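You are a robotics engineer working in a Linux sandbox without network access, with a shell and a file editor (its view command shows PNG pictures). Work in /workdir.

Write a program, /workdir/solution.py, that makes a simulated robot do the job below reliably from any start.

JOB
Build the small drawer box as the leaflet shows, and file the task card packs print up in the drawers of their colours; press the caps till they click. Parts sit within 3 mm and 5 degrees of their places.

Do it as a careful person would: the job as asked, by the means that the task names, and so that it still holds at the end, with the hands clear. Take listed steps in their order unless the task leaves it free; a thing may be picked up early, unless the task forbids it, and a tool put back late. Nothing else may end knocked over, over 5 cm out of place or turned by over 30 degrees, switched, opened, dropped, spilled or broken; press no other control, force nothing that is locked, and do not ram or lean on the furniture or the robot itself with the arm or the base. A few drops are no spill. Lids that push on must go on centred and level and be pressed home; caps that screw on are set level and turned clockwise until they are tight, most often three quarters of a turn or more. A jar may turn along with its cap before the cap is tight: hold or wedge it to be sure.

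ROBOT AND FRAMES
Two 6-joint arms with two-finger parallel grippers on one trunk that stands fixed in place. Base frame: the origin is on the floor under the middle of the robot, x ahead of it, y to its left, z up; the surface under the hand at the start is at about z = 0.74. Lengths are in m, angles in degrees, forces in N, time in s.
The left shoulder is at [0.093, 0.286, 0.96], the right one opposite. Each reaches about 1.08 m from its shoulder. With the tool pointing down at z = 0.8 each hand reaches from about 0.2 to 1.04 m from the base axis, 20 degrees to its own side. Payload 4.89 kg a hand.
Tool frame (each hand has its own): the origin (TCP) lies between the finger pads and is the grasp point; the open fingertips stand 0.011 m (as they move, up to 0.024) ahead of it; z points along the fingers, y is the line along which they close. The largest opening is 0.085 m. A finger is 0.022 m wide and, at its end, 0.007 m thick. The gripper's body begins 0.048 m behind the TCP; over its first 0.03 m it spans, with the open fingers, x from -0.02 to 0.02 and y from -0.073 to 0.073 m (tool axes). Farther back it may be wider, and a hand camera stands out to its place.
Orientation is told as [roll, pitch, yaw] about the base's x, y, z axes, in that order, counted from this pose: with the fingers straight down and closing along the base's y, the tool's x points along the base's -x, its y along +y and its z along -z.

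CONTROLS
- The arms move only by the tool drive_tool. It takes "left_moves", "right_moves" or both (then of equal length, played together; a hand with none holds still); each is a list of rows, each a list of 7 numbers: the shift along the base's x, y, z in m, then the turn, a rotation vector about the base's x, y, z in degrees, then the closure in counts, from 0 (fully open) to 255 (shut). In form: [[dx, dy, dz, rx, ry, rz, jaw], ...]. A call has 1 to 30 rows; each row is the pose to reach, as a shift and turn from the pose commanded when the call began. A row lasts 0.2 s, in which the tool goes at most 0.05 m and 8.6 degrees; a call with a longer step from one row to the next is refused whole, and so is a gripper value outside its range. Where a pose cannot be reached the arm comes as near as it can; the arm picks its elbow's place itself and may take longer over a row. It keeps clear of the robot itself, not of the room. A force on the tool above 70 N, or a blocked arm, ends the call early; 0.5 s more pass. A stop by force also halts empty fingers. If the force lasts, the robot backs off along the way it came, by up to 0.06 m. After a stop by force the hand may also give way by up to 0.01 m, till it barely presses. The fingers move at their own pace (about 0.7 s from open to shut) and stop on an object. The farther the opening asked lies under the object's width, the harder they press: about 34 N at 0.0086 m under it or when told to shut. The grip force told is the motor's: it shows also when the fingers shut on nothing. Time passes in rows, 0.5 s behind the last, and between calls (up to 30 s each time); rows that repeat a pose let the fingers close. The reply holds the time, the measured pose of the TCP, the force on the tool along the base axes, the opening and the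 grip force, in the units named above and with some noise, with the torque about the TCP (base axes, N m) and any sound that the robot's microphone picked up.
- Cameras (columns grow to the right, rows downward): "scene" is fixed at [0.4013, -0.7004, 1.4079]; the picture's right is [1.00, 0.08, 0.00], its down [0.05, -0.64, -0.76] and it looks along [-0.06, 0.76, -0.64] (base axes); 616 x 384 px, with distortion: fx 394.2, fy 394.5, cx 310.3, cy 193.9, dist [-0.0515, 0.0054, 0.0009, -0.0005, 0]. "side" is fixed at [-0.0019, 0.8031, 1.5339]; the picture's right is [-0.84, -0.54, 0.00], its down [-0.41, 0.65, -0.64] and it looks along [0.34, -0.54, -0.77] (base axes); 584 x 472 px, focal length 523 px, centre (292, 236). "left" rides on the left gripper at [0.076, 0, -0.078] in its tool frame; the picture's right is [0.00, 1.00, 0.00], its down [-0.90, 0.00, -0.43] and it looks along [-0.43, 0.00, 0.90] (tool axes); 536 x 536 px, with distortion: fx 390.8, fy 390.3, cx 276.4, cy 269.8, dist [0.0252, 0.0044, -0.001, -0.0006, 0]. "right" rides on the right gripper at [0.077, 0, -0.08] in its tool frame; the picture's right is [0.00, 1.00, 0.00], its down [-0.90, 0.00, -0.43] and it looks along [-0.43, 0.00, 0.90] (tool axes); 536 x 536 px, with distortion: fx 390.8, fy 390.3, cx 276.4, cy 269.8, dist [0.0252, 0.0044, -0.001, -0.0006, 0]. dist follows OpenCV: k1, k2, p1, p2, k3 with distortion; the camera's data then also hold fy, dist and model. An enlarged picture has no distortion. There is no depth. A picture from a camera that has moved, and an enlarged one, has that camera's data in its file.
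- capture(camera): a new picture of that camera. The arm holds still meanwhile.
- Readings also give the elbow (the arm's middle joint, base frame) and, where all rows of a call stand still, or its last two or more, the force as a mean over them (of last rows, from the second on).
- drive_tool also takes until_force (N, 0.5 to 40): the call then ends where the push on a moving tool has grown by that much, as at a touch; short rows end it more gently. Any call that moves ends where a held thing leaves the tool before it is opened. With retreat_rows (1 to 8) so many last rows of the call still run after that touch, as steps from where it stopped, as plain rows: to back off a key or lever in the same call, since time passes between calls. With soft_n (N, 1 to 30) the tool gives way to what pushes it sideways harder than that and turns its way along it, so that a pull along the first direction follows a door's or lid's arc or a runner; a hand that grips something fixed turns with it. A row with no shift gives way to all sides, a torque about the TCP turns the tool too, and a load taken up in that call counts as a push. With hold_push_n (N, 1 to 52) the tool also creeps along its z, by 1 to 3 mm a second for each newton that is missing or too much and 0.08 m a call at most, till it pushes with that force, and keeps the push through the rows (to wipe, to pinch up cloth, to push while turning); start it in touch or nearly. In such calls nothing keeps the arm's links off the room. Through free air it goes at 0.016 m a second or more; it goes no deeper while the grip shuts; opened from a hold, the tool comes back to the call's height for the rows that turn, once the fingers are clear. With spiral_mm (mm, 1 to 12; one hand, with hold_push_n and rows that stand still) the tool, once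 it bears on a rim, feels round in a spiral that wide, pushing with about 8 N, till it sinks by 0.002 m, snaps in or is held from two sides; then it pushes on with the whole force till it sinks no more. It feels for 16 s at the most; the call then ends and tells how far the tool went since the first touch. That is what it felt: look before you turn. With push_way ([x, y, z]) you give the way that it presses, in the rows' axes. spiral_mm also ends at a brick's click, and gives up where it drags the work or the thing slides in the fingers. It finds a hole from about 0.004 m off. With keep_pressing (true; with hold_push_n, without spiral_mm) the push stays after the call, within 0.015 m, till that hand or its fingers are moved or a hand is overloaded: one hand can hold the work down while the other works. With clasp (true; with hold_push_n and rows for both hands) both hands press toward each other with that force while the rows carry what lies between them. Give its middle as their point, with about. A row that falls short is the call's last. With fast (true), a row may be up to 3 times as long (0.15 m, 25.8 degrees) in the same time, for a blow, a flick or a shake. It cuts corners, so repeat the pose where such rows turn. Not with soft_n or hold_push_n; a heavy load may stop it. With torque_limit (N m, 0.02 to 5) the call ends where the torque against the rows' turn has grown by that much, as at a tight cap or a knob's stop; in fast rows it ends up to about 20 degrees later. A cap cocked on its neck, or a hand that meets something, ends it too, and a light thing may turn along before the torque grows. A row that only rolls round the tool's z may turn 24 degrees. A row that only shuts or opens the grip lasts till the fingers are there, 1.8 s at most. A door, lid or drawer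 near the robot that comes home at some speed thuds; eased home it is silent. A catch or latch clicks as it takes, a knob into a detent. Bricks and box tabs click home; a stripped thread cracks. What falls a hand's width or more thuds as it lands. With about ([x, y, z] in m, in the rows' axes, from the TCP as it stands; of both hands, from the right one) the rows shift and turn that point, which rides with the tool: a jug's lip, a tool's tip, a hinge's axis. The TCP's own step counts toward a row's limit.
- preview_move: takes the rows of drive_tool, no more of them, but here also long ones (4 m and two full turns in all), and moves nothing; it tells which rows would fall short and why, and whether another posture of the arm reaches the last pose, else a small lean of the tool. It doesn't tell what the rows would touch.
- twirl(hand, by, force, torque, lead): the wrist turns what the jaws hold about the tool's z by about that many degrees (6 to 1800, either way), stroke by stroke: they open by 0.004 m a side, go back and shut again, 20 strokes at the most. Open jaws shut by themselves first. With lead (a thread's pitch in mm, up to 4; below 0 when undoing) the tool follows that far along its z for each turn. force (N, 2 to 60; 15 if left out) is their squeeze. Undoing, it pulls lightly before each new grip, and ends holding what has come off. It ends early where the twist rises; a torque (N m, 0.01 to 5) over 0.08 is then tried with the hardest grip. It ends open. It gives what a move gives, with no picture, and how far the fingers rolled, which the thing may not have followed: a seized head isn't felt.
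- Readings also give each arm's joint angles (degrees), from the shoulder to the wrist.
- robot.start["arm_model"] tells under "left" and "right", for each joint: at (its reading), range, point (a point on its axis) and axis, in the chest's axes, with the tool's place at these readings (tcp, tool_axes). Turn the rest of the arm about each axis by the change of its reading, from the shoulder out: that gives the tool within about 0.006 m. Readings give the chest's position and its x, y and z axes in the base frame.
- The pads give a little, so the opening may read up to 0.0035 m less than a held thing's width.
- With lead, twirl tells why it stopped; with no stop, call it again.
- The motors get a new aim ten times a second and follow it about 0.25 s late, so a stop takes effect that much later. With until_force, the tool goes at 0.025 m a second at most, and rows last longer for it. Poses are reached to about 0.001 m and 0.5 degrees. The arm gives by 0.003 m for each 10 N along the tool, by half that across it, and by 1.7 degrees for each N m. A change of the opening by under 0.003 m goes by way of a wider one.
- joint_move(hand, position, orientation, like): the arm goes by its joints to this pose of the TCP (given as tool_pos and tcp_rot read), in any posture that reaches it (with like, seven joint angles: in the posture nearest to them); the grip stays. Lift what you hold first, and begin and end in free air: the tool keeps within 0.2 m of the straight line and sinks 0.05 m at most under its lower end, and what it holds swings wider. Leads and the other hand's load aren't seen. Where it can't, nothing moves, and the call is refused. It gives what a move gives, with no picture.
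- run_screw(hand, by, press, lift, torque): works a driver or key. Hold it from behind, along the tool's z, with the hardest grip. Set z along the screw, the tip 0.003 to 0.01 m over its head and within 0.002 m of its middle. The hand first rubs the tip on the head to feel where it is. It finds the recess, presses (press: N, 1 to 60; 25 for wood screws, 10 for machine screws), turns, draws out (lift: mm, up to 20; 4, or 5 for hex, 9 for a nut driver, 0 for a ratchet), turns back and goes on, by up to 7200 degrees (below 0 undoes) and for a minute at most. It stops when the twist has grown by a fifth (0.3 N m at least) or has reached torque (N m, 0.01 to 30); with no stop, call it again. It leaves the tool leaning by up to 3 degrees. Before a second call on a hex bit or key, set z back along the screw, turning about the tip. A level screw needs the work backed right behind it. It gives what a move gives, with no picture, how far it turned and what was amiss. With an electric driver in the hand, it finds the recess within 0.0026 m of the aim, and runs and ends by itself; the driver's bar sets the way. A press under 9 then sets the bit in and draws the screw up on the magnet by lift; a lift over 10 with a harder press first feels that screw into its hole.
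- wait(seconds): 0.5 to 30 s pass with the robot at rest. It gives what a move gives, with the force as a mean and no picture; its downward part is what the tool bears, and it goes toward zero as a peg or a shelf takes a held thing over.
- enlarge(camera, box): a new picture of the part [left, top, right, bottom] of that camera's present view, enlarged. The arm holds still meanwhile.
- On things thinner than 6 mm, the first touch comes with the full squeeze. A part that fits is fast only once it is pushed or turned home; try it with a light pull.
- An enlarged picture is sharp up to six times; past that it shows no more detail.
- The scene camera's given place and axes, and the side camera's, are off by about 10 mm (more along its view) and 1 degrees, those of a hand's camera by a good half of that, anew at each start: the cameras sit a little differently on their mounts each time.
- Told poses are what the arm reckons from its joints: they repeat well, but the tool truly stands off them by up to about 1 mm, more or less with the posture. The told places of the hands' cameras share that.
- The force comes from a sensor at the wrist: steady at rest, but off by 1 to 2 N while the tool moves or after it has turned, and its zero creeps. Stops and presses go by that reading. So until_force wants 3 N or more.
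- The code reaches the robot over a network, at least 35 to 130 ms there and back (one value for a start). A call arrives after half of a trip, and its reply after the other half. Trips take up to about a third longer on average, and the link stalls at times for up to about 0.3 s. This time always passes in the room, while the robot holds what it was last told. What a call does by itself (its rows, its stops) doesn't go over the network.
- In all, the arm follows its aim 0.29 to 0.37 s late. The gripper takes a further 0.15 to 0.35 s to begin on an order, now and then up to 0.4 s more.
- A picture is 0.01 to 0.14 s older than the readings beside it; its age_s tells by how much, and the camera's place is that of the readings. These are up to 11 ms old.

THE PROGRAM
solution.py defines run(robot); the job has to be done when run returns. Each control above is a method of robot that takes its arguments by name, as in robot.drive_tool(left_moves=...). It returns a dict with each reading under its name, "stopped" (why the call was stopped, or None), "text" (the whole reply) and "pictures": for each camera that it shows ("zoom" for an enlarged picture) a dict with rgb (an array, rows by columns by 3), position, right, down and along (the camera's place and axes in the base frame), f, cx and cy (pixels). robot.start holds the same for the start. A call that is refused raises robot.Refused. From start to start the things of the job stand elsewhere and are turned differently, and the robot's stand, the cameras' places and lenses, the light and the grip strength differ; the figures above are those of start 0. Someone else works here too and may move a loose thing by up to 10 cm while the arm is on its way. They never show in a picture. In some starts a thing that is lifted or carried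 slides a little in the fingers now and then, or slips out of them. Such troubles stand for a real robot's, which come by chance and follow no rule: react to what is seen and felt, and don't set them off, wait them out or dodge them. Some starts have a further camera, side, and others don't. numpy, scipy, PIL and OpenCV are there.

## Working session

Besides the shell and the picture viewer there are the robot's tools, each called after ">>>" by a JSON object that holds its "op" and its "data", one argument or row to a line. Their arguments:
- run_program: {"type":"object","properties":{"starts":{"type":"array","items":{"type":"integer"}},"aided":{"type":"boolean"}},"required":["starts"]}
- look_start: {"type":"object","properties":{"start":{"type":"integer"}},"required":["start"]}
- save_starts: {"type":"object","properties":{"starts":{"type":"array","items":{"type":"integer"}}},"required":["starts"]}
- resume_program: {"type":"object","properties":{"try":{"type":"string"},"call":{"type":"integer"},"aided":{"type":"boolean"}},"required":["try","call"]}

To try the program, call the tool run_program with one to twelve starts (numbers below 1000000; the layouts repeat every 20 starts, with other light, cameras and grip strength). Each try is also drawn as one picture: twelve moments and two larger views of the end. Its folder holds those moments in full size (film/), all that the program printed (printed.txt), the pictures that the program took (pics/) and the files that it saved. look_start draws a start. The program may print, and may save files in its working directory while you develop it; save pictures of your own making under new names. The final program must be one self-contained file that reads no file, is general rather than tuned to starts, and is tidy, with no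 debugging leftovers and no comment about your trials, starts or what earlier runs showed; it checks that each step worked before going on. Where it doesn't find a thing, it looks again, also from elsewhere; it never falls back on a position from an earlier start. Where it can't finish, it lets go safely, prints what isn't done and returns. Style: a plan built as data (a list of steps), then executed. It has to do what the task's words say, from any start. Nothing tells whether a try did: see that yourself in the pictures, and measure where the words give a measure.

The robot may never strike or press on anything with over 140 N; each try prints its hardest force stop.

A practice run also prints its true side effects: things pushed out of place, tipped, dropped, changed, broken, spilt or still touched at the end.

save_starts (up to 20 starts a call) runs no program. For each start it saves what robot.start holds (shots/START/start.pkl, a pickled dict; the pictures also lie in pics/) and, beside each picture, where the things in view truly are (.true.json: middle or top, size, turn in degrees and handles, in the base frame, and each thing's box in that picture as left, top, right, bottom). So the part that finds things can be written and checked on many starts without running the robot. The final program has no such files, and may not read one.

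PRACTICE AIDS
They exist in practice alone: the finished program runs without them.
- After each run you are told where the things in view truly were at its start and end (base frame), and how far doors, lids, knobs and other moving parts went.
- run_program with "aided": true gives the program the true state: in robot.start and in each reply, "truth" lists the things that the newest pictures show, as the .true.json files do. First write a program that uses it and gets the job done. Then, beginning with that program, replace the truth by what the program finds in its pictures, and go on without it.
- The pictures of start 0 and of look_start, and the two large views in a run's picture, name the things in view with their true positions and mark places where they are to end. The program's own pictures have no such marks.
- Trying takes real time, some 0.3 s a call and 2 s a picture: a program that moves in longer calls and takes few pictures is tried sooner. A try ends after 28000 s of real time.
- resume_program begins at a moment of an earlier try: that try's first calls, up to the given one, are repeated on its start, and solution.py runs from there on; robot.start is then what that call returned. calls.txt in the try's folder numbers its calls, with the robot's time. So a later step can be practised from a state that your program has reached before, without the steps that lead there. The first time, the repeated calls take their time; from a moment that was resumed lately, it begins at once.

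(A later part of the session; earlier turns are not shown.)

>>> {"op": "run_program", "data": {
  "starts": [1030,1031,1032,1033,1034,1035,1036,1037,1038,1039]
}}

```text
start 1030: the program ran to its end; ended at 1184 s after 731 calls; force stops 0; side effects: none; picture: runs/053_start1030/film.png
truly, at the start (base frame, m): drawer box frame middle [0.52, 0.072, 0.818], turned -81.0 degrees; side panel middle [0.585, -0.074, 0.81], turned -90.0 degrees; side panel middle [0.585, -0.154, 0.81], turned -90.0 degrees; back panel middle [0.585, -0.112, 0.81], turned -90.0 degrees; green card drawer middle [0.516, 0.28, 0.76], turned -90.0 degrees; green task card pack middle [0.356, -0.172, 0.755], turned -118.0 degrees; green task card pack middle [0.326, -0.057, 0.755], turned 111.0 degrees; yellow card drawer middle [0.342, 0.482, 0.76], turned -114.0 degrees; yellow task card pack middle [0.516, -0.23, 0.755], turned 167.0 degrees; yellow task card pack middle [0.47, -0.309, 0.755], turned -88.0 degrees; pink card drawer middle [0.535, 0.491, 0.76], turned -175.0 degrees; pink task card pack middle [0.382, -0.25, 0.755], turned 74.0 degrees; pink task card pack middle [0.47, -0.081, 0.755], turned -88.0 degrees; blue card drawer middle [0.367, 0.267, 0.76], turned -15.0 degrees; blue task card pack middle [0.355, 0.046, 0.749], turned -26.0 degrees; blue task card pack middle [0.435, -0.405, 0.749], turned -57.0 degrees
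truly, at the end (base frame, m): drawer box frame middle [0.573, 0.091, 0.818], turned -90.0 degrees; side panel middle [0.573, 0.036, 0.816], turned 90.0 degrees; side panel middle [0.573, 0.145, 0.816], turned -90.0 degrees; back panel middle [0.62, 0.09, 0.816], turned 0.0 degrees; green card drawer middle [0.564, 0.091, 0.766], turned -91.0 degrees; green task card pack middle [0.573, 0.116, 0.765], turned -90.0 degrees; yellow card drawer middle [0.564, 0.091, 0.799], turned -90.0 degrees; yellow task card pack middle [0.571, 0.065, 0.798], turned -90.0 degrees; yellow task card pack middle [0.571, 0.116, 0.798], turned -89.0 degrees; pink card drawer middle [0.564, 0.091, 0.832], turned -90.0 degrees; pink task card pack middle [0.571, 0.065, 0.831], turned -91.0 degrees; pink task card pack middle [0.571, 0.116, 0.831], turned -90.0 degrees; blue card drawer middle [0.563, 0.09, 0.865], turned -90.0 degrees; blue task card pack middle [0.572, 0.065, 0.864], turned -90.0 degrees; blue task card pack middle [0.573, 0.115, 0.864], turned -90.0 degrees; box top middle [0.573, 0.091, 0.896], turned -90.0 degrees
The box is built and the packs are filed.

start 1031: the program ran to its end; ended at 1527 s after 908 calls; force stops 0; side effects: none; picture: runs/053_start1031/film.png
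truly, at the start (base frame, m): drawer box frame middle [0.474, 0.054, 0.818], turned -90.0 degrees; side panel middle [0.485, -0.124, 0.81], turned -90.0 degrees; side panel middle [0.485, -0.204, 0.81], turned -90.0 degrees; back panel middle [0.485, -0.162, 0.81], turned -90.0 degrees; green card drawer middle [0.267, 0.051, 0.754], turned -139.0 degrees; green task card pack middle [0.275, -0.325, 0.755], turned -39.0 degrees; green task card pack middle [0.37, -0.207, 0.755], turned -88.0 degrees; yellow card drawer middle [0.291, 0.38, 0.76], turned -90.0 degrees; yellow task card pack middle [0.222, -0.094, 0.755], turned -157.0 degrees; yellow task card pack middle [0.434, -0.374, 0.755], turned 172.0 degrees; pink card drawer middle [0.416, 0.38, 0.76], turned -90.0 degrees; pink task card pack middle [0.287, -0.472, 0.749], turned 129.0 degrees; pink task card pack middle [0.374, -0.108, 0.755], turned 140.0 degrees; blue card drawer middle [0.341, 0.223, 0.76], turned -144.0 degrees; blue task card pack middle [0.237, -0.222, 0.755], turned 83.0 degrees; blue task card pack middle [0.379, -0.289, 0.755], turned 90.0 degrees
truly, at the end (base frame, m): drawer box frame middle [0.447, 0.025, 0.818], turned -90.0 degrees; side panel middle [0.447, -0.029, 0.816], turned 90.0 degrees; side panel middle [0.448, 0.08, 0.816], turned -90.0 degrees; back panel middle [0.495, 0.025, 0.816], turned 0.0 degrees; green card drawer middle [0.439, 0.025, 0.766], turned -90.0 degrees; green task card pack middle [0.448, 0.051, 0.765], turned -89.0 degrees; green task card pack middle [0.448, -0.001, 0.765], turned -91.0 degrees; yellow card drawer middle [0.438, 0.025, 0.799], turned -90.0 degrees; yellow task card pack middle [0.445, 0.05, 0.798], turned -89.0 degrees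; yellow task card pack middle [0.446, -0.001, 0.798], turned -91.0 degrees; pink card drawer middle [0.439, 0.025, 0.832], turned -90.0 degrees; pink task card pack middle [0.447, 0.05, 0.831], turned -89.0 degrees; pink task card pack middle [0.445, 0.0, 0.831], turned -90.0 degrees; blue card drawer middle [0.438, 0.025, 0.865], turned -90.0 degrees; blue task card pack middle [0.447, 0.05, 0.864], turned -90.0 degrees; blue task card pack middle [0.447, 0.0, 0.864], turned -91.0 degrees
While trying to start the yellow drawer on its runners: the yellow drawer is not where it was seen.
The box is built and the packs are filed.

start 1032: the program ran to its end; ended at 1884 s after 1042 calls; force stops 0; side effects: none; picture: runs/053_start1032/film.png
truly, at the start (base frame, m): drawer box frame middle [0.471, 0.067, 0.818], turned -176.0 degrees; side panel middle [0.485, -0.124, 0.81], turned -90.0 degrees; side panel middle [0.485, -0.204, 0.81], turned -90.0 degrees; back panel middle [0.485, -0.162, 0.81], turned -90.0 degrees; green card drawer middle [0.273, 0.082, 0.754], turned -12.0 degrees; green task card pack middle [0.247, -0.473, 0.749], turned 69.0 degrees; green task card pack middle [0.324, -0.192, 0.755], turned -28.0 degrees; yellow card drawer middle [0.265, 0.431, 0.76], turned -72.0 degrees; yellow task card pack middle [0.337, -0.278, 0.755], turned -94.0 degrees; yellow task card pack middle [0.364, -0.464, 0.749], turned -78.0 degrees; pink card drawer middle [0.449, 0.392, 0.76], turned -94.0 degrees; pink task card pack middle [0.299, -0.378, 0.755], turned 102.0 degrees; pink task card pack middle [0.339, -0.067, 0.752], turned 98.0 degrees; blue card drawer middle [0.291, 0.23, 0.76], turned -90.0 degrees; blue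 task card pack middle [0.239, -0.288, 0.755], turned -94.0 degrees; blue task card pack middle [0.25, -0.037, 0.749], turned 0.0 degrees
truly, at the end (base frame, m): drawer box frame middle [0.379, 0.025, 0.818], turned -89.0 degrees; side panel middle [0.379, 0.08, 0.816], turned -89.0 degrees; side panel middle [0.381, -0.029, 0.816], turned 91.0 degrees; back panel middle [0.427, 0.026, 0.816], turned 1.0 degrees; green card drawer middle [0.372, 0.025, 0.766], turned -89.0 degrees; green task card pack middle [0.382, 0.05, 0.765], turned -88.0 degrees; green task card pack middle [0.382, 0.0, 0.765], turned -89.0 degrees; yellow task card pack middle [0.38, 0.0, 0.798], turned -89.0 degrees; yellow task card pack middle [0.38, 0.05, 0.798], turned -87.0 degrees; pink card drawer middle [0.372, 0.025, 0.832], turned -89.0 degrees; pink task card pack middle [0.383, 0.001, 0.831], turned -89.0 degrees; pink task card pack middle [0.381, 0.05, 0.831], turned -88.0 degrees; blue card drawer middle [0.372, 0.025, 0.865], turned -89.0 degrees; blue task card pack middle [0.383, 0.051, 0.864], turned -89.0 degrees; blue task card pack middle [0.386, 0.0, 0.864], turned -88.0 degrees; box top middle [0.38, 0.026, 0.896], turned 91.0 degrees
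While trying to start the yellow drawer on its runners: something slipped out of the left hand.
While trying to set cap 4 on its pin: something slipped out of the left hand.
While trying to set cap 4 on its pin: the cap is out of reach.
While trying to set cap 4 on its pin: the cap is out of reach.
While trying to set cap 4 on its pin: the cap is out of reach.
While trying to set cap 4 on its pin: the cap is out of reach.
While trying to set cap 4 on its pin: the cap is not where it was seen.
While trying to set cap 4 on its pin: the cap is not where it was seen.
While trying to set cap 4 on its pin: the cap is not where it was seen.
Not done: set cap 4 on its pin; press cap 4 till it clicks.

start 1033: the program ran to its end; ended at 1803 s after 1024 calls; force stops 0; side effects: none; picture: runs/053_start1033/film.png
truly, at the start (base frame, m): drawer box frame middle [0.528, 0.155, 0.818], turned -96.0 degrees; side panel middle [0.535, -0.024, 0.81], turned -90.0 degrees; side panel middle [0.535, -0.104, 0.81], turned -90.0 degrees; back panel middle [0.535, -0.062, 0.81], turned -90.0 degrees; green card drawer middle [0.483, 0.328, 0.76], turned -89.0 degrees; green task card pack middle [0.423, 0.027, 0.752], turned 93.0 degrees; green task card pack middle [0.281, -0.314, 0.753], turned 98.0 degrees; yellow card drawer middle [0.307, 0.552, 0.76], turned -34.0 degrees; yellow task card pack middle [0.332, 0.022, 0.753], turned -75.0 degrees; yellow task card pack middle [0.303, -0.097, 0.755], turned 132.0 degrees; pink card drawer middle [0.625, 0.415, 0.758], turned -87.0 degrees; pink task card pack middle [0.309, -0.228, 0.755], turned 90.0 degrees; pink task card pack middle [0.396, 0.126, 0.749], turned 27.0 degrees; blue card drawer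 middle [0.341, 0.347, 0.76], turned -17.0 degrees; blue task card pack middle [0.485, -0.381, 0.749], turned -106.0 degrees; blue task card pack middle [0.42, -0.183, 0.755], turned -88.0 degrees
truly, at the end (base frame, m): drawer box frame middle [0.487, 0.145, 0.818], turned -90.0 degrees; side panel middle [0.487, 0.2, 0.816], turned -90.0 degrees; side panel middle [0.487, 0.091, 0.816], turned 89.0 degrees; back panel middle [0.534, 0.145, 0.816], turned -1.0 degrees; green card drawer middle [0.478, 0.145, 0.766], turned -90.0 degrees; green task card pack middle [0.485, 0.119, 0.765], turned -90.0 degrees; green task card pack middle [0.487, 0.17, 0.765], turned -91.0 degrees; yellow card drawer middle [0.479, 0.146, 0.799], turned -90.0 degrees; yellow task card pack middle [0.486, 0.12, 0.798], turned -91.0 degrees; yellow task card pack middle [0.486, 0.172, 0.798], turned -90.0 degrees; pink card drawer middle [0.479, 0.146, 0.832], turned -91.0 degrees; pink task card pack middle [0.487, 0.171, 0.831], turned -90.0 degrees; pink task card pack middle [0.486, 0.12, 0.831], turned -91.0 degrees; blue card drawer middle [0.479, 0.145, 0.865], turned -91.0 degrees; blue task card pack middle [0.488, 0.17, 0.864], turned -90.0 degrees; blue task card pack middle [0.486, 0.119, 0.864], turned -91.0 degrees
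While trying to start the pink drawer on its runners: the pink drawer is not where it was seen.
While trying to file pink pack 2: something slipped out of the right hand.
While trying to file pink pack 2: something slipped out of the right hand.
While trying to file blue pack 1: something slipped out of the right hand.
While trying to file blue pack 2: something slipped out of the right hand.
Not done: press cap 4 till it clicks.

start 1034: the program ran to its end; ended at 1313 s after 778 calls; force stops 0; side effects: none; picture: runs/053_start1034/film.png
truly, at the start (base frame, m): drawer box frame middle [0.508, -0.006, 0.818], turned -77.0 degrees; side panel middle [0.532, -0.155, 0.81], turned -89.0 degrees; side panel middle [0.535, -0.235, 0.81], turned -89.0 degrees; back panel middle [0.533, -0.193, 0.81], turned -89.0 degrees; green card drawer middle [0.469, 0.191, 0.76], turned 101.0 degrees; green task card pack middle [0.439, -0.515, 0.749], turned 2.0 degrees; green task card pack middle [0.368, -0.008, 0.749], turned 147.0 degrees; yellow card drawer middle [0.291, 0.328, 0.76], turned 89.0 degrees; yellow task card pack middle [0.439, -0.268, 0.755], turned 138.0 degrees; yellow task card pack middle [0.312, -0.281, 0.755], turned 64.0 degrees; pink card drawer middle [0.466, 0.33, 0.76], turned -90.0 degrees; pink task card pack middle [0.351, -0.502, 0.749], turned 107.0 degrees; pink task card pack middle [0.319, -0.102, 0.752], turned -103.0 degrees; blue card drawer middle [0.341, 0.18, 0.76], turned -90.0 degrees; blue task card pack middle [0.287, -0.398, 0.755], turned -174.0 degrees; blue task card pack middle [0.39, -0.379, 0.755], turned -37.0 degrees
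truly, at the end (base frame, m): drawer box frame middle [0.488, 0.004, 0.818], turned -90.0 degrees; side panel middle [0.489, 0.059, 0.816], turned -90.0 degrees; side panel middle [0.488, -0.05, 0.816], turned 89.0 degrees; back panel middle [0.535, 0.004, 0.816], turned -1.0 degrees; green card drawer middle [0.479, 0.004, 0.766], turned -90.0 degrees; green task card pack middle [0.488, -0.022, 0.765], turned -91.0 degrees; green task card pack middle [0.488, 0.031, 0.765], turned -90.0 degrees; yellow card drawer middle [0.479, 0.004, 0.799], turned -90.0 degrees; yellow task card pack middle [0.486, -0.022, 0.798], turned -91.0 degrees; yellow task card pack middle [0.486, 0.029, 0.798], turned -90.0 degrees; pink card drawer middle [0.48, 0.005, 0.832], turned -90.0 degrees; pink task card pack middle [0.486, -0.02, 0.831], turned -90.0 degrees; pink task card pack middle [0.486, 0.03, 0.831], turned -89.0 degrees; blue card drawer middle [0.48, 0.005, 0.865], turned -91.0 degrees; blue task card pack middle [0.489, -0.021, 0.864], turned -91.0 degrees; blue task card pack middle [0.488, 0.03, 0.864], turned -90.0 degrees
The box is built and the packs are filed.

start 1035: the program ran to its end; ended at 1501 s after 881 calls; force stops 0; side effects: none; picture: runs/053_start1035/film.png
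truly, at the start (base frame, m): drawer box frame middle [0.463, 0.024, 0.818], turned -177.0 degrees; side panel middle [0.535, -0.124, 0.81], turned -90.0 degrees; side panel middle [0.535, -0.204, 0.81], turned -90.0 degrees; back panel middle [0.535, -0.162, 0.81], turned -90.0 degrees; green card drawer middle [0.487, 0.181, 0.76], turned 12.0 degrees; green task card pack middle [0.341, -0.269, 0.755], turned 101.0 degrees; green task card pack middle [0.42, -0.207, 0.755], turned -88.0 degrees; yellow card drawer middle [0.305, 0.354, 0.76], turned -93.0 degrees; yellow task card pack middle [0.277, -0.177, 0.755], turned -90.0 degrees; yellow task card pack middle [0.34, -0.473, 0.749], turned -55.0 degrees; pink card drawer middle [0.466, 0.38, 0.76], turned -90.0 degrees; pink task card pack middle [0.306, -0.071, 0.753], turned 116.0 degrees; pink task card pack middle [0.539, -0.408, 0.753], turned 93.0 degrees; blue card drawer middle [0.341, 0.23, 0.76], turned -90.0 degrees; blue task card pack middle [0.298, 0.018, 0.749], turned -149.0 degrees; blue task card pack middle [0.507, -0.269, 0.755], turned 169.0 degrees
truly, at the end (base frame, m): drawer box frame middle [0.522, 0.015, 0.818], turned -89.0 degrees; side panel middle [0.522, 0.069, 0.816], turned -89.0 degrees; side panel middle [0.523, -0.04, 0.816], turned 91.0 degrees; back panel middle [0.57, 0.015, 0.816], turned 1.0 degrees; green card drawer middle [0.513, 0.014, 0.766], turned -90.0 degrees; green task card pack middle [0.521, 0.039, 0.765], turned -90.0 degrees; green task card pack middle [0.521, -0.012, 0.765], turned -89.0 degrees; yellow card drawer middle [0.514, 0.015, 0.799], turned -90.0 degrees; yellow task card pack middle [0.522, -0.01, 0.798], turned -91.0 degrees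; yellow task card pack middle [0.521, 0.04, 0.798], turned -88.0 degrees; pink card drawer middle [0.513, 0.015, 0.832], turned -89.0 degrees; pink task card pack middle [0.521, 0.041, 0.831], turned -89.0 degrees; pink task card pack middle [0.521, -0.01, 0.831], turned -90.0 degrees; blue card drawer middle [0.514, 0.015, 0.865], turned -89.0 degrees; blue task card pack middle [0.521, 0.041, 0.864], turned -88.0 degrees; box top middle [0.522, 0.014, 0.896], turned -89.0 degrees
While trying to file green pack 1: the green pack is not where it was seen.
Not done: press cap 4 till it clicks.

start 1036: the program ran to its end; ended at 1368 s after 812 calls; force stops 0; side effects: none; picture: runs/053_start1036/film.png
truly, at the start (base frame, m): drawer box frame middle [0.512, 0.069, 0.818], turned 81.0 degrees; side panel middle [0.535, -0.074, 0.81], turned -90.0 degrees; side panel middle [0.535, -0.154, 0.81], turned -90.0 degrees; back panel middle [0.535, -0.112, 0.81], turned -90.0 degrees; green card drawer middle [0.457, 0.267, 0.76], turned 20.0 degrees; green task card pack middle [0.258, -0.234, 0.752], turned -5.0 degrees; green task card pack middle [0.327, -0.036, 0.754], turned 9.0 degrees; yellow card drawer middle [0.341, 0.43, 0.76], turned -90.0 degrees; yellow task card pack middle [0.304, -0.139, 0.755], turned -87.0 degrees; yellow task card pack middle [0.42, -0.309, 0.755], turned -88.0 degrees; pink card drawer middle [0.651, 0.47, 0.757], turned -155.0 degrees; pink task card pack middle [0.264, -0.36, 0.753], turned 155.0 degrees; pink task card pack middle [0.399, -0.229, 0.755], turned 82.0 degrees; blue card drawer middle [0.297, 0.289, 0.76], turned -68.0 degrees; blue task card pack middle [0.409, -0.427, 0.749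], turned -161.0 degrees; blue task card pack middle [0.3, 0.058, 0.749], turned -56.0 degrees
truly, at the end (base frame, m): drawer box frame middle [0.531, 0.099, 0.818], turned -90.0 degrees; side panel middle [0.532, 0.153, 0.816], turned -90.0 degrees; side panel middle [0.531, 0.044, 0.816], turned 90.0 degrees; back panel middle [0.579, 0.098, 0.816], turned 0.0 degrees; green card drawer middle [0.523, 0.1, 0.766], turned -90.0 degrees; green task card pack middle [0.532, 0.125, 0.765], turned -90.0 degrees; green task card pack middle [0.531, 0.073, 0.765], turned -92.0 degrees; yellow card drawer middle [0.523, 0.098, 0.799], turned -90.0 degrees; yellow task card pack middle [0.53, 0.072, 0.798], turned -91.0 degrees; yellow task card pack middle [0.53, 0.124, 0.798], turned -90.0 degrees; pink card drawer middle [0.524, 0.098, 0.832], turned -90.0 degrees; pink task card pack middle [0.531, 0.124, 0.831], turned -89.0 degrees; blue card drawer middle [0.523, 0.098, 0.865], turned -90.0 degrees; blue task card pack middle [0.53, 0.124, 0.864], turned -89.0 degrees; blue task card pack middle [0.531, 0.073, 0.864], turned -90.0 degrees; box top middle [0.531, 0.099, 0.896], turned -90.0 degrees
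The box is built and the packs are filed.

start 1037: the program ran to its end; ended at 1488 s after 853 calls; force stops 0; side effects: none; picture: runs/053_start1037/film.png
truly, at the start (base frame, m): drawer box frame middle [0.514, 0.05, 0.818], turned -87.0 degrees; side panel middle [0.535, -0.074, 0.81], turned -90.0 degrees; side panel middle [0.535, -0.154, 0.81], turned -90.0 degrees; back panel middle [0.535, -0.112, 0.81], turned -90.0 degrees; green card drawer middle [0.482, 0.277, 0.76], turned -89.0 degrees; green task card pack middle [0.286, -0.25, 0.755], turned 173.0 degrees; green task card pack middle [0.42, -0.157, 0.755], turned -88.0 degrees; yellow card drawer middle [0.319, 0.371, 0.76], turned 9.0 degrees; yellow task card pack middle [0.3, 0.013, 0.749], turned -61.0 degrees; yellow task card pack middle [0.42, -0.309, 0.755], turned -88.0 degrees; pink card drawer middle [0.479, 0.427, 0.76], turned -89.0 degrees; pink task card pack middle [0.409, -0.419, 0.749], turned 29.0 degrees; pink task card pack middle [0.278, -0.159, 0.755], turned 114.0 degrees; blue card drawer middle [0.346, 0.204, 0.76], turned 113.0 degrees; blue task card pack middle [0.318, -0.354, 0.754], turned 28.0 degrees; blue task card pack middle [0.377, -0.245, 0.755], turned -106.0 degrees
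truly, at the end (base frame, m): drawer box frame middle [0.47, 0.071, 0.818], turned -91.0 degrees; side panel middle [0.471, 0.125, 0.816], turned -91.0 degrees; side panel middle [0.469, 0.017, 0.816], turned 89.0 degrees; back panel middle [0.517, 0.07, 0.816], turned -1.0 degrees; green card drawer middle [0.462, 0.071, 0.766], turned -91.0 degrees; green task card pack middle [0.471, 0.095, 0.765], turned -91.0 degrees; green task card pack middle [0.47, 0.045, 0.765], turned -92.0 degrees; yellow card drawer middle [0.462, 0.071, 0.799], turned -91.0 degrees; yellow task card pack middle [0.471, 0.095, 0.798], turned -91.0 degrees; yellow task card pack middle [0.469, 0.046, 0.798], turned -91.0 degrees; pink card drawer middle [0.463, 0.072, 0.832], turned -91.0 degrees; pink task card pack middle [0.471, 0.097, 0.831], turned -90.0 degrees; pink task card pack middle [0.471, 0.046, 0.831], turned -92.0 degrees; blue card drawer middle [0.463, 0.071, 0.865], turned -91.0 degrees; blue task card pack middle [0.473, 0.096, 0.864], turned -90.0 degrees; blue task card pack middle [0.473, 0.045, 0.864], turned -91.0 degrees
While trying to set cap 3 on its pin: the cap is out of reach.
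While trying to set cap 3 on its pin: the cap is out of reach.
Not done: press cap 4 till it clicks.

start 1038: the program ran to its end; ended at 1480 s after 819 calls; force stops 0; side effects: none; picture: runs/053_start1038/film.png
truly, at the start (base frame, m): drawer box frame middle [0.583, 0.2, 0.818], turned -81.0 degrees; side panel middle [0.635, 0.026, 0.81], turned -90.0 degrees; side panel middle [0.635, -0.054, 0.81], turned -90.0 degrees; back panel middle [0.635, -0.012, 0.81], turned -90.0 degrees; green card drawer middle [0.793, 0.498, 0.754], turned -177.0 degrees; green task card pack middle [0.465, -0.15, 0.755], turned 36.0 degrees; green task card pack middle [0.41, 0.18, 0.749], turned -51.0 degrees; yellow card drawer middle [0.4, 0.521, 0.76], turned -54.0 degrees; yellow task card pack middle [0.373, 0.041, 0.755], turned -10.0 degrees; yellow task card pack middle [0.509, -0.268, 0.753], turned -178.0 degrees; pink card drawer middle [0.566, 0.53, 0.76], turned -90.0 degrees; pink task card pack middle [0.433, -0.334, 0.749], turned -170.0 degrees; pink task card pack middle [0.542, 0.074, 0.753], turned -94.0 degrees; blue card drawer middle [0.397, 0.312, 0.76], turned -104.0 degrees; blue task card pack middle [0.513, -0.022, 0.755], turned 106.0 degrees; blue task card pack middle [0.554, -0.108, 0.755], turned -94.0 degrees
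truly, at the end (base frame, m): drawer box frame middle [0.643, 0.19, 0.818], turned -91.0 degrees; side panel middle [0.644, 0.244, 0.816], turned -90.0 degrees; side panel middle [0.643, 0.135, 0.816], turned 89.0 degrees; back panel middle [0.69, 0.189, 0.816], turned 179.0 degrees; green card drawer middle [0.635, 0.19, 0.766], turned -90.0 degrees; green task card pack middle [0.645, 0.214, 0.765], turned -90.0 degrees; green task card pack middle [0.642, 0.164, 0.765], turned -90.0 degrees; yellow card drawer middle [0.635, 0.189, 0.799], turned -90.0 degrees; yellow task card pack middle [0.643, 0.215, 0.798], turned -90.0 degrees; yellow task card pack middle [0.643, 0.164, 0.798], turned -91.0 degrees; pink card drawer middle [0.636, 0.189, 0.832], turned -90.0 degrees; pink task card pack middle [0.642, 0.163, 0.831], turned -91.0 degrees; pink task card pack middle [0.644, 0.214, 0.831], turned -89.0 degrees; blue card drawer middle [0.634, 0.189, 0.865], turned -90.0 degrees; blue task card pack middle [0.643, 0.216, 0.864], turned -90.0 degrees; blue task card pack middle [0.643, 0.164, 0.864], turned -90.0 degrees
While trying to stand the frame with its front to the robot: something slipped out of the left hand.
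While trying to set cap 1 on its pin: the cap is not where it was seen.
The box is built and the packs are filed.

start 1039: the program ran to its end; ended at 1381 s after 844 calls; force stops 0; side effects: none; picture: runs/053_start1039/film.png
truly, at the start (base frame, m): drawer box frame middle [0.549, -0.034, 0.818], turned -97.0 degrees; side panel middle [0.535, -0.174, 0.81], turned -90.0 degrees; side panel middle [0.535, -0.254, 0.81], turned -90.0 degrees; back panel middle [0.535, -0.212, 0.81], turned -90.0 degrees; green card drawer middle [0.455, 0.159, 0.76], turned -171.0 degrees; green task card pack middle [0.589, -0.324, 0.755], turned -5.0 degrees; green task card pack middle [0.266, -0.179, 0.753], turned -180.0 degrees; yellow card drawer middle [0.335, 0.363, 0.76], turned -80.0 degrees; yellow task card pack middle [0.382, -0.078, 0.749], turned -44.0 degrees; yellow task card pack middle [0.426, -0.473, 0.752], turned 73.0 degrees; pink card drawer middle [0.466, 0.33, 0.76], turned -90.0 degrees; pink task card pack middle [0.303, -0.416, 0.755], turned 56.0 degrees; pink task card pack middle [0.301, 0.033, 0.749], turned -40.0 degrees; blue card drawer middle [0.311, 0.174, 0.76], turned 166.0 degrees; blue task card pack middle [0.509, -0.318, 0.755], turned -127.0 degrees; blue task card pack middle [0.298, -0.284, 0.755], turned 126.0 degrees
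truly, at the end (base frame, m): drawer box frame middle [0.507, -0.034, 0.818], turned -90.0 degrees; side panel middle [0.507, 0.021, 0.816], turned -90.0 degrees; side panel middle [0.507, -0.088, 0.816], turned 90.0 degrees; back panel middle [0.554, -0.034, 0.816], turned 0.0 degrees; green card drawer middle [0.498, -0.034, 0.766], turned -90.0 degrees; green task card pack middle [0.507, -0.058, 0.765], turned -91.0 degrees; green task card pack middle [0.505, -0.009, 0.765], turned -90.0 degrees; yellow card drawer middle [0.499, -0.034, 0.799], turned -90.0 degrees; yellow task card pack middle [0.506, -0.059, 0.798], turned -90.0 degrees; yellow task card pack middle [0.507, -0.009, 0.798], turned -89.0 degrees; pink card drawer middle [0.499, -0.034, 0.832], turned -90.0 degrees; pink task card pack middle [0.507, -0.008, 0.831], turned -89.0 degrees; pink task card pack middle [0.507, -0.059, 0.831], turned -91.0 degrees; blue card drawer middle [0.499, -0.034, 0.865], turned -90.0 degrees; blue task card pack middle [0.509, -0.059, 0.864], turned -91.0 degrees; blue task card pack middle [0.508, -0.008, 0.864], turned -90.0 degrees
While trying to file green pack 2: something slipped out of the right hand.
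While trying to start the blue drawer on its runners: something slipped out of the left hand.
While trying to start the blue drawer on its runners: something slipped out of the left hand.
The box is built and the packs are filed.
```

```bash
cd /workdir; grep -n "def set_cap" -B2 -A78 src/f_job.py | cut -c1-200; diff <(sed -n '/def set_cap/,/def clicked/p' final_049.py) <(sed -n '/def set_cap/,/def clicked/p' final_053.py); ls runs/053_start1033; tail -40 runs/053_start1035/calls.txt | tr '\n' ';'
```

```text
565-
566-
567:def set_cap(bench, cap, seat):
568-    hand, goal = fetch(bench, cap, turns(cap, raised(bench.frame.pose @ seat, 10)))
569-    seat = inverse(bench.frame.pose) @ raised(goal, -10)
570-    cap.bound = bench.frame, seat
571-    # Held a little away from the camera, the cap leaves its pin in view.
572-    bench.travel(hand, holding(hand, raised(goal, 18)) @ shift(x=-14))
573-    bench.check_load(hand, hand.look(cap.hull(10)))
574-    aim(bench, hand.look())
575-    goal, hand.clicks = bench.frame.pose @ seat, 0
576-    goal = goal @ feel_in(hand, raised(goal, PIN_TOP - seat[2, 3]), 5, [(0, 0), (1.4, 0), (-1.4, 0), (0, 1.4), (0, -1.4)])
577-    push_on(hand, cap, holding(hand, raised(goal, -12)), 14)
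578-    leave_seated(bench, hand, bench.frame, seat)
579-
580-
581-def press_cap(bench, cap):
582-    """Presses on the cap's top with the shut fingertips, each time a little harder."""
583-    hand, press = bench.come_to(cap, cap.pose, PRESSES)
584-    if not bench.confirm(cap, [hand.look(cap.hull(12))]):
585-        bench.lose(cap, "is not to be seen in its place")
586-    hand.grip(press.opening)
587-    hand.move(cap.pose @ press.pose, step=15)
588-    hand.clicks = 0
589-    for force in (15, 22, 30):
590-        if not cap.fast:
591-            push_on(hand, cap, raised(cap.pose @ press.pose, -24), force)
592-    bench.rise(hand)
593-
594-
595-def clicked(bench, cap):
596-    return cap.fast
597-
598-
599-def clear_hands(bench):
600-    bench.make_way(None)
601-
602-
603-def hands_clear(bench):
604-    return all(distance(hand.pose, hand.rest) < 30 for hand in bench.hands)
605-
606-
607-# ---------------------------------------------------------------- the plan
608-
609-TRIES, ROUNDS = 8, 180
610-
611-
612-@dataclass(eq=False)
613-class Step:
614-    """What to do and how to tell that it is done; after as many failures as its patience, the next steps go ahead."""
615-    text: str
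616-    action: object
617-    done: object
618-    arguments: tuple = ()
619-    patience: float = np.inf
620-
621-
622-def make_plan(bench):
623-    plan = [Step("free the hands", put_back, hands_empty),
624-            Step("find the parts", survey, surveyed),
625-            Step("find what has moved", find_strays, all_found),
626-            Step("stand the frame with its front to the robot", stand_frame, frame_stands)]
627-    # A panel that has fallen may come within reach once the others are in.
628-    panels = list(zip(("back", "right side", "left side"), (bench.back, *bench.sides), (BACK_SLOT, *SIDE_SLOTS)))
629-    plan += [Step(f"slide in the {name} panel", fit_panel, in_frame, (panel, slot), patience)
630-             for patience in (3, np.inf) for name, panel, slot in panels]
631-    for colour, shelf, ajar in zip(COLOURS, SHELVES, AJAR):
632-        drawer, packs = bench.drawers[colour], list(enumerate(bench.packs[colour], 1))
633-        plan.append(Step(f"start the {colour} drawer on its runners", start_drawer, on_shelf, (drawer, shelf, ajar)))
634-        plan += [Step(f"file {colour} pack {k}", file_pack, filed, (pack, drawer)) for k, pack in packs]
635-        plan += [Step(f"centre {colour} pack {k}", centre_pack, centred, (pack, drawer), patience=5) for k, pack in packs]
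636-        plan.append(Step(f"shut the {colour} drawer", shut_drawer, is_shut, (drawer, shelf)))
637-    plan.append(Step("set the top plate on the pins", fit_plate, in_frame, (bench.plate, PLATE_SEAT)))
638-    for k, (cap, seat) in enumerate(zip(bench.caps, CAP_SEATS), 1):
639-        plan += [Step(f"set cap {k} on its pin", set_cap, in_frame, (cap, seat)),
640-                 Step(f"press cap {k} till it clicks", press_cap, clicked, (cap,), patience=3)]
641-    return plan + [Step("take the hands away", clear_hands, hands_clear)]
642-
643-
644-def run(robot):
645-    """Always does the first step of the plan that is not done, so a mishap leads back to the step that mends it."""
9c9
<     goal, clicks = bench.frame.pose @ seat, hand.clicks
---
>     goal, hand.clicks = bench.frame.pose @ seat, 0
11,12c11
<     hand.move(holding(hand, raised(goal, -12)), step=1, until_force=14)
<     cap.fast = hand.clicks > clicks
---
>     push_on(hand, cap, holding(hand, raised(goal, -12)), 14)
23,24c22,23
<     clicks = hand.clicks
<     for push in (15, 22, 30):
---
>     hand.clicks = 0
>     for force in (15, 22, 30):
26,27c25
<             hand.move(raised(cap.pose @ press.pose, -24), step=1, until_force=push)
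<             cap.fast = hand.clicks > clicks
---
>             push_on(hand, cap, raised(cap.pose @ press.pose, -24), force)
calls.txt
film
film.png
pics
printed.txt
solution.py
842 1430.7 s drive_tool;843 1432.8 s drive_tool;844 1436.7 s drive_tool;845 1437.6 s drive_tool;846 1440.5 s drive_tool;847 1441.4 s drive_tool;848 1445.0 s drive_tool;849 1446.0 s drive_tool;850 1447.3 s drive_tool;851 1449.0 s drive_tool;852 1449.2 s preview_move;853 1449.3 s preview_move;854 1451.2 s drive_tool;855 1451.3 s enlarge;856 1453.2 s drive_tool;857 1455.3 s drive_tool;858 1459.2 s drive_tool;859 1460.1 s drive_tool;860 1463.0 s drive_tool;861 1463.9 s drive_tool;862 1467.5 s drive_tool;863 1468.5 s drive_tool;864 1469.8 s drive_tool;865 1471.8 s drive_tool;866 1471.9 s preview_move;867 1472.0 s preview_move;868 1474.0 s drive_tool;869 1474.0 s enlarge;870 1476.1 s drive_tool;871 1478.2 s drive_tool;872 1482.1 s drive_tool;873 1483.1 s drive_tool;874 1486.0 s drive_tool;875 1486.9 s drive_tool;876 1490.7 s drive_tool;877 1491.7 s drive_tool;878 1493.0 s drive_tool;879 1495.0 s drive_tool;880 1495.1 s preview_move;881 1501.0 s drive_tool;
```

View /workdir/runs/053_start1035/film.png

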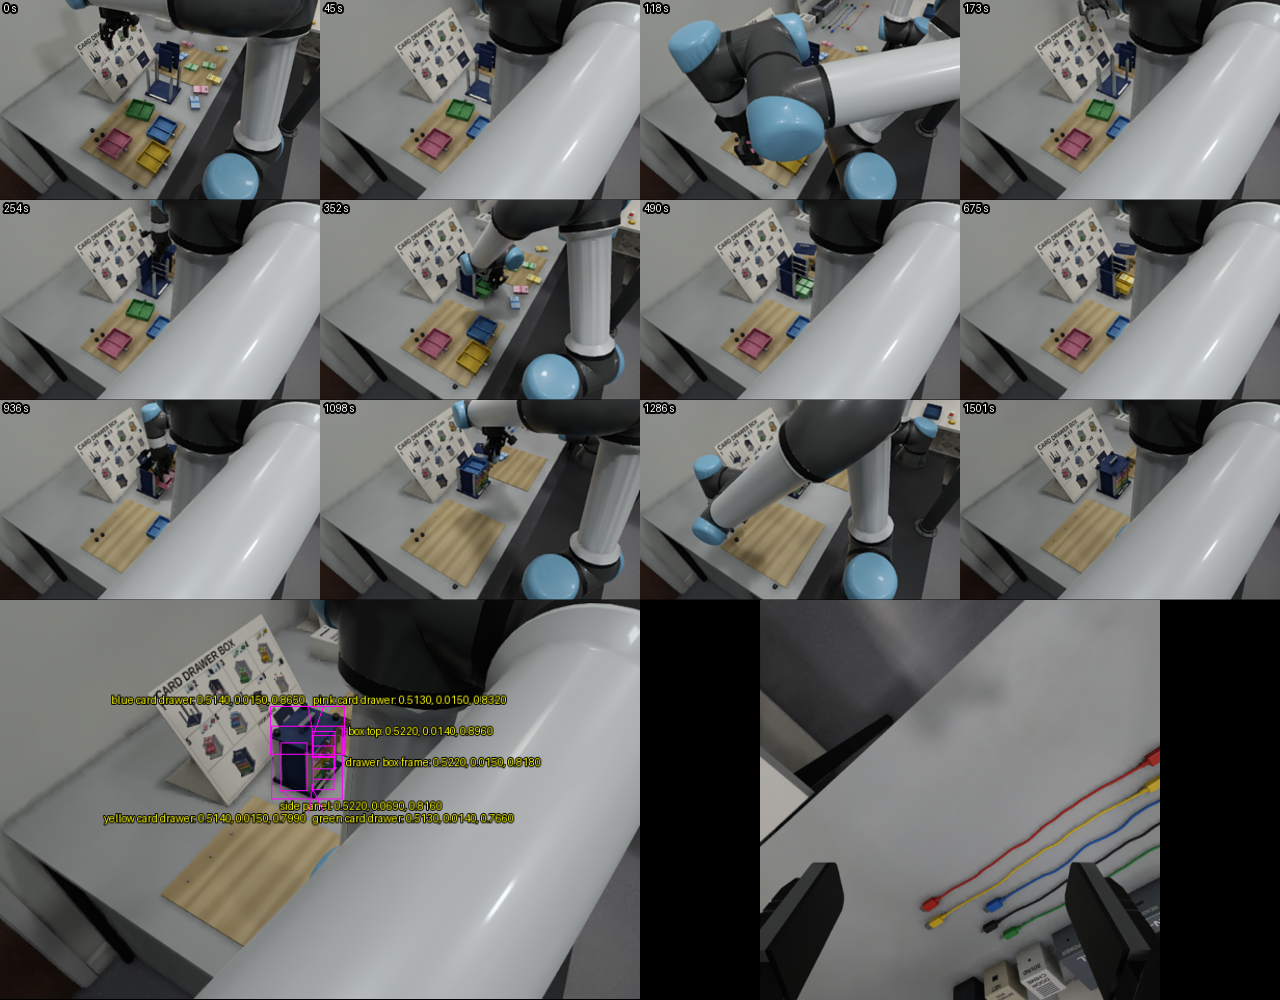

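```bash
cd /workdir && grep -n "def push_on" -A8 src/f_job.py; grep -n "\.fast\|clicks" src/*.py | cut -c1-170; for s in 1033 1035 1037; do echo == $s; tail -135 runs/053_start$s/calls.txt | head -100 | awk '{printf "%s:%.1f%s ", $1, $2-p, substr($4,1,1); p=$2}'; echo; done; cat devtail.py | head -120
```

```text
560:def push_on(hand, cap, pose, force):
561-    """Pushes the cap down with up to this force and listens for its click, which may be heard a moment late."""
562-    hand.move(pose, step=1, until_force=force)
563-    hand.drive([hand.pose])
564-    cap.fast = hand.clicks > 0
565-
566-
567-def set_cap(bench, cap, seat):
568-    hand, goal = fetch(bench, cap, turns(cap, raised(bench.frame.pose @ seat, 10)))
src/a_core.py:146:        self.jaw, self.load, self.source, self.clicks = 0, None, None, 0
src/a_core.py:157:        self.clicks += heard.count("snap") - heard.count("pop")
src/f_job.py:564:    cap.fast = hand.clicks > 0
src/f_job.py:575:    goal, hand.clicks = bench.frame.pose @ seat, 0
src/f_job.py:588:    hand.clicks = 0
src/f_job.py:590:        if not cap.fast:
src/f_job.py:596:    return cap.fast
src/f_job.py:640:                 Step(f"press cap {k} till it clicks", press_cap, clicked, (cap,), patience=3)]
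== 1033
890:1562.2d 891:0.1e 892:2.8c 893:1.5d 894:1.2d 895:1.0d 896:2.4d 897:2.7d 898:1.0d 899:1.4d 900:1.4d 901:2.0d 902:0.1e 903:0.5p 904:0.1p 905:4.2d 906:0.1e 907:2.3d 908:2.5d 909:2.0d 910:0.1c 911:1.5d 912:1.4d 913:0.2p 914:6.8d 915:1.0d 916:0.1e 917:0.3c 918:1.6d 919:1.5d 920:0.9d 921:2.4d 922:3.0d 923:1.0d 924:1.4d 925:1.4d 926:1.6d 927:0.1e 928:25.1p 929:0.1p 930:3.8d 931:0.1e 932:2.2d 933:3.7d 934:2.1d 935:0.1c 936:1.5d 937:1.3d 938:0.2p 939:5.4d 940:0.1e 941:1.4d 942:3.6d 943:1.4d 944:1.4d 945:1.8d 946:0.1e 947:0.6p 948:0.1p 949:3.8d 950:0.1e 951:2.3d 952:2.3d 953:2.2d 954:0.1c 955:1.5d 956:1.4d 957:0.2p 958:6.8d 959:2.2d 960:0.1e 961:0.3c 962:1.7d 963:1.2d 964:0.9d 965:2.2d 966:2.7d 967:1.0d 968:1.4d 969:1.4d 970:1.8d 971:0.1e 972:0.3p 973:3.6d 974:0.1e 975:0.1p 976:2.8d 977:0.1e 978:0.1p 979:4.0d 980:0.1e 981:0.7p 982:0.1p 983:5.8d 984:0.1e 985:3.0d 986:2.2d 987:3.9d 988:0.9d 989:2.9d 
== 1035
747:1276.7d 748:1.3d 749:2.0d 750:0.0e 751:1.0p 752:0.1p 753:4.5d 754:0.1e 755:2.1d 756:2.4d 757:2.0d 758:0.1c 759:1.5d 760:1.3d 761:0.2p 762:5.5d 763:0.1e 764:0.3c 765:1.9d 766:1.1d 767:1.0d 768:2.1d 769:3.1d 770:1.0d 771:1.3d 772:1.4d 773:1.7d 774:0.1e 775:0.8p 776:0.1p 777:4.0d 778:0.0e 779:2.2d 780:2.5d 781:2.0d 782:0.1c 783:1.6d 784:1.4d 785:0.3p 786:6.9d 787:1.9d 788:0.1e 789:0.3c 790:1.4d 791:1.3d 792:0.9d 793:2.3d 794:3.2d 795:0.9d 796:1.6d 797:1.3d 798:1.6d 799:0.2e 800:0.4p 801:6.5d 802:0.2p 803:5.7d 804:0.1e 805:0.1p 806:2.7d 807:0.1e 808:0.1p 809:3.9d 810:0.1e 811:0.8p 812:5.4d 813:0.1p 814:0.1p 815:4.9d 816:0.1e 817:2.6d 818:2.3d 819:2.2d 820:0.0c 821:1.9d 822:1.3d 823:0.2p 824:6.8d 825:6.8d 826:0.0e 827:0.4c 828:1.7d 829:1.1d 830:1.0d 831:2.1d 832:2.7d 833:1.0d 834:1.5d 835:1.4d 836:1.7d 837:0.0e 838:0.3p 839:0.1p 840:3.3d 841:0.1e 842:2.1d 843:2.1d 844:3.9d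 845:0.9d 846:2.9d 
== 1037
719:1245.9e 720:0.5p 721:1.7d 722:0.1c 723:0.1p 724:2.9d 725:0.1c 726:0.1p 727:3.4d 728:0.0c 729:0.2p 730:2.9d 731:0.1c 732:30.0p 733:0.1p 734:5.2d 735:1.5d 736:5.6d 737:2.9d 738:0.9d 739:1.4d 740:1.5d 741:0.5p 742:4.2d 743:0.0e 744:0.1p 745:2.8d 746:0.0e 747:0.4p 748:2.5d 749:0.1c 750:0.1p 751:3.0d 752:0.0c 753:0.1p 754:3.3d 755:0.1c 756:0.1p 757:2.9d 758:0.1c 759:3.3p 760:0.0p 761:3.6d 762:0.0e 763:2.2d 764:2.5d 765:2.0d 766:0.1c 767:1.6d 768:1.3d 769:0.4p 770:6.7d 771:1.3d 772:0.1e 773:0.3c 774:1.8d 775:1.1d 776:0.9d 777:2.2d 778:2.9d 779:0.9d 780:1.4d 781:1.3d 782:1.7d 783:0.1e 784:0.4p 785:0.1p 786:6.4d 787:0.0e 788:2.4d 789:2.4d 790:2.0d 791:0.1c 792:1.4d 793:1.4d 794:0.2p 795:6.8d 796:6.7d 797:0.9d 798:0.1e 799:0.3c 800:1.7d 801:1.1d 802:1.2d 803:2.3d 804:2.7d 805:0.9d 806:1.4d 807:1.4d 808:1.7d 809:0.1e 810:0.2p 811:0.1p 812:4.0d 813:0.0e 814:2.1d 815:2.1d 816:3.6d 817:1.0d 818:2.8d 


# ======== development only
import pickle, time, traceback, os, sys
np.set_printoptions(precision=1,suppress=True,linewidth=170)
def vec(T): return np.r_[T[:3,3],rotation_of(T)]
LOG=open('log.txt','w',buffering=1)
def log(*a): print(*a,file=LOG)
os.makedirs('v',exist_ok=True)
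_T=Counter(); _N=Counter(); RESUME=None; LAX=False
_n=[0]; _truth=[None]; _calls=[0]
_vi=View.__init__
def _init(self,hand,picture):
    _vi(self,hand,picture); self.n=-1; self.truth=_truth[0]
    if 'position' in picture:
        self.n=_n[0]; _n[0]+=1
        pic={k:v for k,v in picture.items() if k!='rgb'}; pic['png']=cv2.imencode('.jpg',np.asarray(picture['rgb']),[1,98,cv2.IMWRITE_JPEG_SAMPLING_FACTOR,cv2.IMWRITE_JPEG_SAMPLING_FACTOR_444])[1]
        pickle.dump(dict(hand=hand.name,pose=hand.pose,gap=hand.gap,picture=pic,truth=_truth[0]),open(f'v/{self.n}.pkl','wb'))
View.__init__=_init
_fit=fit; _k=[0]
KINDS={'frame':FRAME,'side':SIDE,'back':BACK,'drawer':DRAWER,'pack':PACK,'plate':PLATE,'cap':CAP}
def _name(shape): return next((n for n,k in KINDS.items() if k.shape is shape),None)
def fit(shape,guess,views,spread,others=(),**kw):
    r=_fit(shape,guess,views,spread,others,**kw); nm=_name(shape)
    if views and views[0].n>=0 and not (sys._getframe(1).f_code.co_name=='measure' and sys._getframe(2).f_locals.get('found') and r.support<.85):
        _k[0]+=1; r.k=_k[0]
        if _quiet[0]<2 or sys._getframe(2).f_locals.get('best') is None or sys._getframe(2).f_locals['best'].pose is guess: pickle.dump(dict(name=nm or vars(shape),guess=guess,views=[v.n for v in views],spread=spread,kw=kw,others=[(s.solids,p) for s,p in others],pose=r.pose),open(f'v/f{_k[0]}.pkl','wb'))
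        pickle.dump({h.name:(h.mount,h.white) for h in _B[0].hands},open('v/hands.pkl','wb'))
        f=sys._getframe(1)
        while f.f_code.co_name in ('<genexpr>','settle','identify','confirm','<listcomp>'): f=f.f_back
        if not _quiet[0]: log(f'  fit{_k[0]} {f.f_code.co_name} {nm} v{[v.n for v in views]} s={r.support:.2f} n={sum(len(m[1]) for m in r.matches)} d={vec(inverse(guess)@r.pose)} at {r.pose[:3,3]}')
    return r
_quiet=[0]; _id=identify
def identify(kind,guess,views,others):
    k=_k[0]; _quiet[0]=1
    try: r=_id(kind,guess,views,others)
    finally: _quiet[0]=0
    f=sys._getframe(1)
    while f.f_code.co_name in ('<genexpr>','confirm','<listcomp>'): f=f.f_back
    log(f'  fit{getattr(r,"k",0)} {f.f_code.co_name} id {kind.name} s={r.support:.2f} n={sum(len(m[1]) for m in r.matches)} d={vec(inverse(guess)@r.pose)} at {r.pose[:3,3]} tilt {tilt_of(r.pose):.0f}'); return r
_sw=sweep
def sweep(kind,guess,*a):
    k=_k[0]; _quiet[0]=2
    try: r=_sw(kind,guess,*a)
    finally: _quiet[0]=0
    log(f'  fit{getattr(r,"k",0)} sweep {kind.name} x{_k[0]-k} s={r.support:.2f} n={sum(len(m[1]) for m in r.matches)} d={vec(inverse(guess)@r.pose)} at {r.pose[:3,3]}'); return r
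_ag=agreement
def agreement(*a):
    r=_ag(*a); log(f'    agree {r:.2f}'); return r
class Spy:
    def __init__(s,r):
        s.r=r; s.start=r.start; s.Refused=r.Refused
        if RESUME: s.start=dict(r.start,pictures={n:s.capture(camera=n)['pictures'][n] for n in ('left','right')})
    def __getattr__(s,n):
        def call(**kw):
            _calls[0]+=1
            t=time.time(); r=getattr(s.r,n)(**kw); _T[n]+=time.time()-t; _N[n]+=1; _truth[0]=r.get('truth',_truth[0])
            if n=='drive_tool':
                h='left' if 'left_moves' in kw else 'right'; o={k:v for k,v in kw.items() if 'moves' not in k}
                f=sys._getframe(1)
                while f.f_code.co_name in ('drive','move','grip','_dr'): f=f.f_back
                extra={k:v for k,v in r.items() if 'sound' in k or 'hear' in k}
                log(f"    #{_calls[0]} {f.f_code.co_name} {h[0]} {np.array(r[h+'_tool_pos'])*1000} F{np.array(r[h+'_wrist_force'])} g{r[h+'_finger_gap']*1000:.1f}",o or '',(r['stopped'] or '')[:90],extra or '',[l for l in r['text'].split('\n') if any(w in l for w in ('click','thud','sound'))] or '')
            if n=='preview_move' and 'fall short' in r['text']: log('    PREVIEW',list(kw),len(list(kw.values())[0]),r['text'][:400].replace('\n',' | '))
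            return r
        return call
def _save(b,text):
    if b.site is not None and not any(h.load for h in b.hands) and not os.path.exists(f'v/{text}.state'): pickle.dump(dict(parts=[(t.offset,b.parts.index(t.carrier) if t.carrier in b.parts else None,t.lost) for t in b.parts],hands=[(h.mount,h.white,h.jaw) for h in b.hands],leaflet=b.leaflet.pose,boards=[(t.name,t.kind.bounds,t.pose) for t in b.boards],racks=[(t.name,t.kind.bounds,t.pose) for t in b.racks],bound=[t.bound and (b.parts.index(t.bound[0]),t.bound[1]) for t in b.parts],site=b.site,area=b.area),open(f'v/{text}.state','wb'))
def _load(b,run,text):
    d=pickle.load(open(f'/workdir/runs/{run}/v/{text}.state','rb'))
    for t,(o,c,l) in zip(b.parts,d['parts']): t.offset,t.carrier,t.lost=o,None if c is None else b.parts[c],l
    for h,x in zip(b.hands,d['hands']): h.mount,h.white,h.jaw=x
    b.leaflet=Thing(LEAFLET,offset=d['leaflet'],lost=False); b.boards=[fixture(*x) for x in d['boards']]; b.site,b.area=d['site'],d['area']; b.racks=[fixture(*x) for x in d['racks']]
    for t in b.caps: t.fast=bool(t.carrier)
    for t,x in zip(b.parts,d['bound']): t.bound=x and (b.parts[x[0]],x[1])
_B=[None]; _mp=make_plan; _run=run
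def make_plan(bench):
    _B[0]=bench; plan=_mp(bench); t0=time.time()
    def wrapped(step):
        def action(*a):
            log(f'STEP {step.text} t={time.time()-t0:.0f} cpu={time.process_time():.0f} call={_calls[0]}')
            _save(bench,_calls[0])
            try:
                step.action(*a)
                if a[1:] and a[1].carrier: log('  SEAT',step.text,vec(a[1].offset))
            except Exception as e:
                log('  FAIL',step.text,':',repr(e),[f'{f.name}:{f.lineno}' for f in traceback.extract_tb(e.__traceback__)[1:]])
                if not (LAX and 'sit in its place' in str(e)): raise
        return Step(step.text,action,step.done,step.arguments,step.patience)
    if RESUME:
        _load(bench,*RESUME)
    return [wrapped(s) for s in plan if not any(w in s.text for w in SKIP)]
def run(robot):
    t0=time.time()
    try: _run(Spy(robot))
    except Exception as e: print(repr(e)); log(traceback.format_exc())
    log(f'END t={time.time()-t0:.0f} cpu={time.process_time():.0f} pics={_n[0]}',{k:(_N[k],round(v)) for k,v in _T.items()})
_trace=Bench.trace
def _tr(self,thing,views):
    log(f'  TRACE {self.parts.index(thing)} v{[v.n for v in views]} {thing.name}'); r=_trace(self,thing,views)
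    key={'top plate':'plate'}.get(thing.kind.name,thing.kind.name); c=apply(thing.pose,thing.kind.middle)
    X=sorted((x for v in views for x in v.truth or [] if key in x['name'] and (thing.colour or '') in x['name'] and (key!='drawer' or 'frame' not in x['name'])),key=lambda x:np.linalg.norm(np.array(x['centre'])*1000-c))
    log(f'  TRACED {thing.name} {r} at {c} tilt {tilt_of(thing.pose):.0f} truth',[(x['centre'],x['tilt']) for x in X[:1]]); return r
Bench.trace=_tr
_take=Bench.take
def _tk(self,thing,goals,holds):
    r=_take(self,thing,goals,holds)
    if r and (holds is thing.kind.all_grips or tilt_of(thing.pose)>10): log(f'  RESCUE {thing.name} tilt {tilt_of(thing.pose):.0f} -> {tilt_of(r[1]):.0f} tool {tilt_of(r[0].pose@DOWN):.0f} -> {tilt_of(holding(*r)@DOWN):.0f} gap {r[0].gap:.0f}')
    return r
Bench.take=_tk
```

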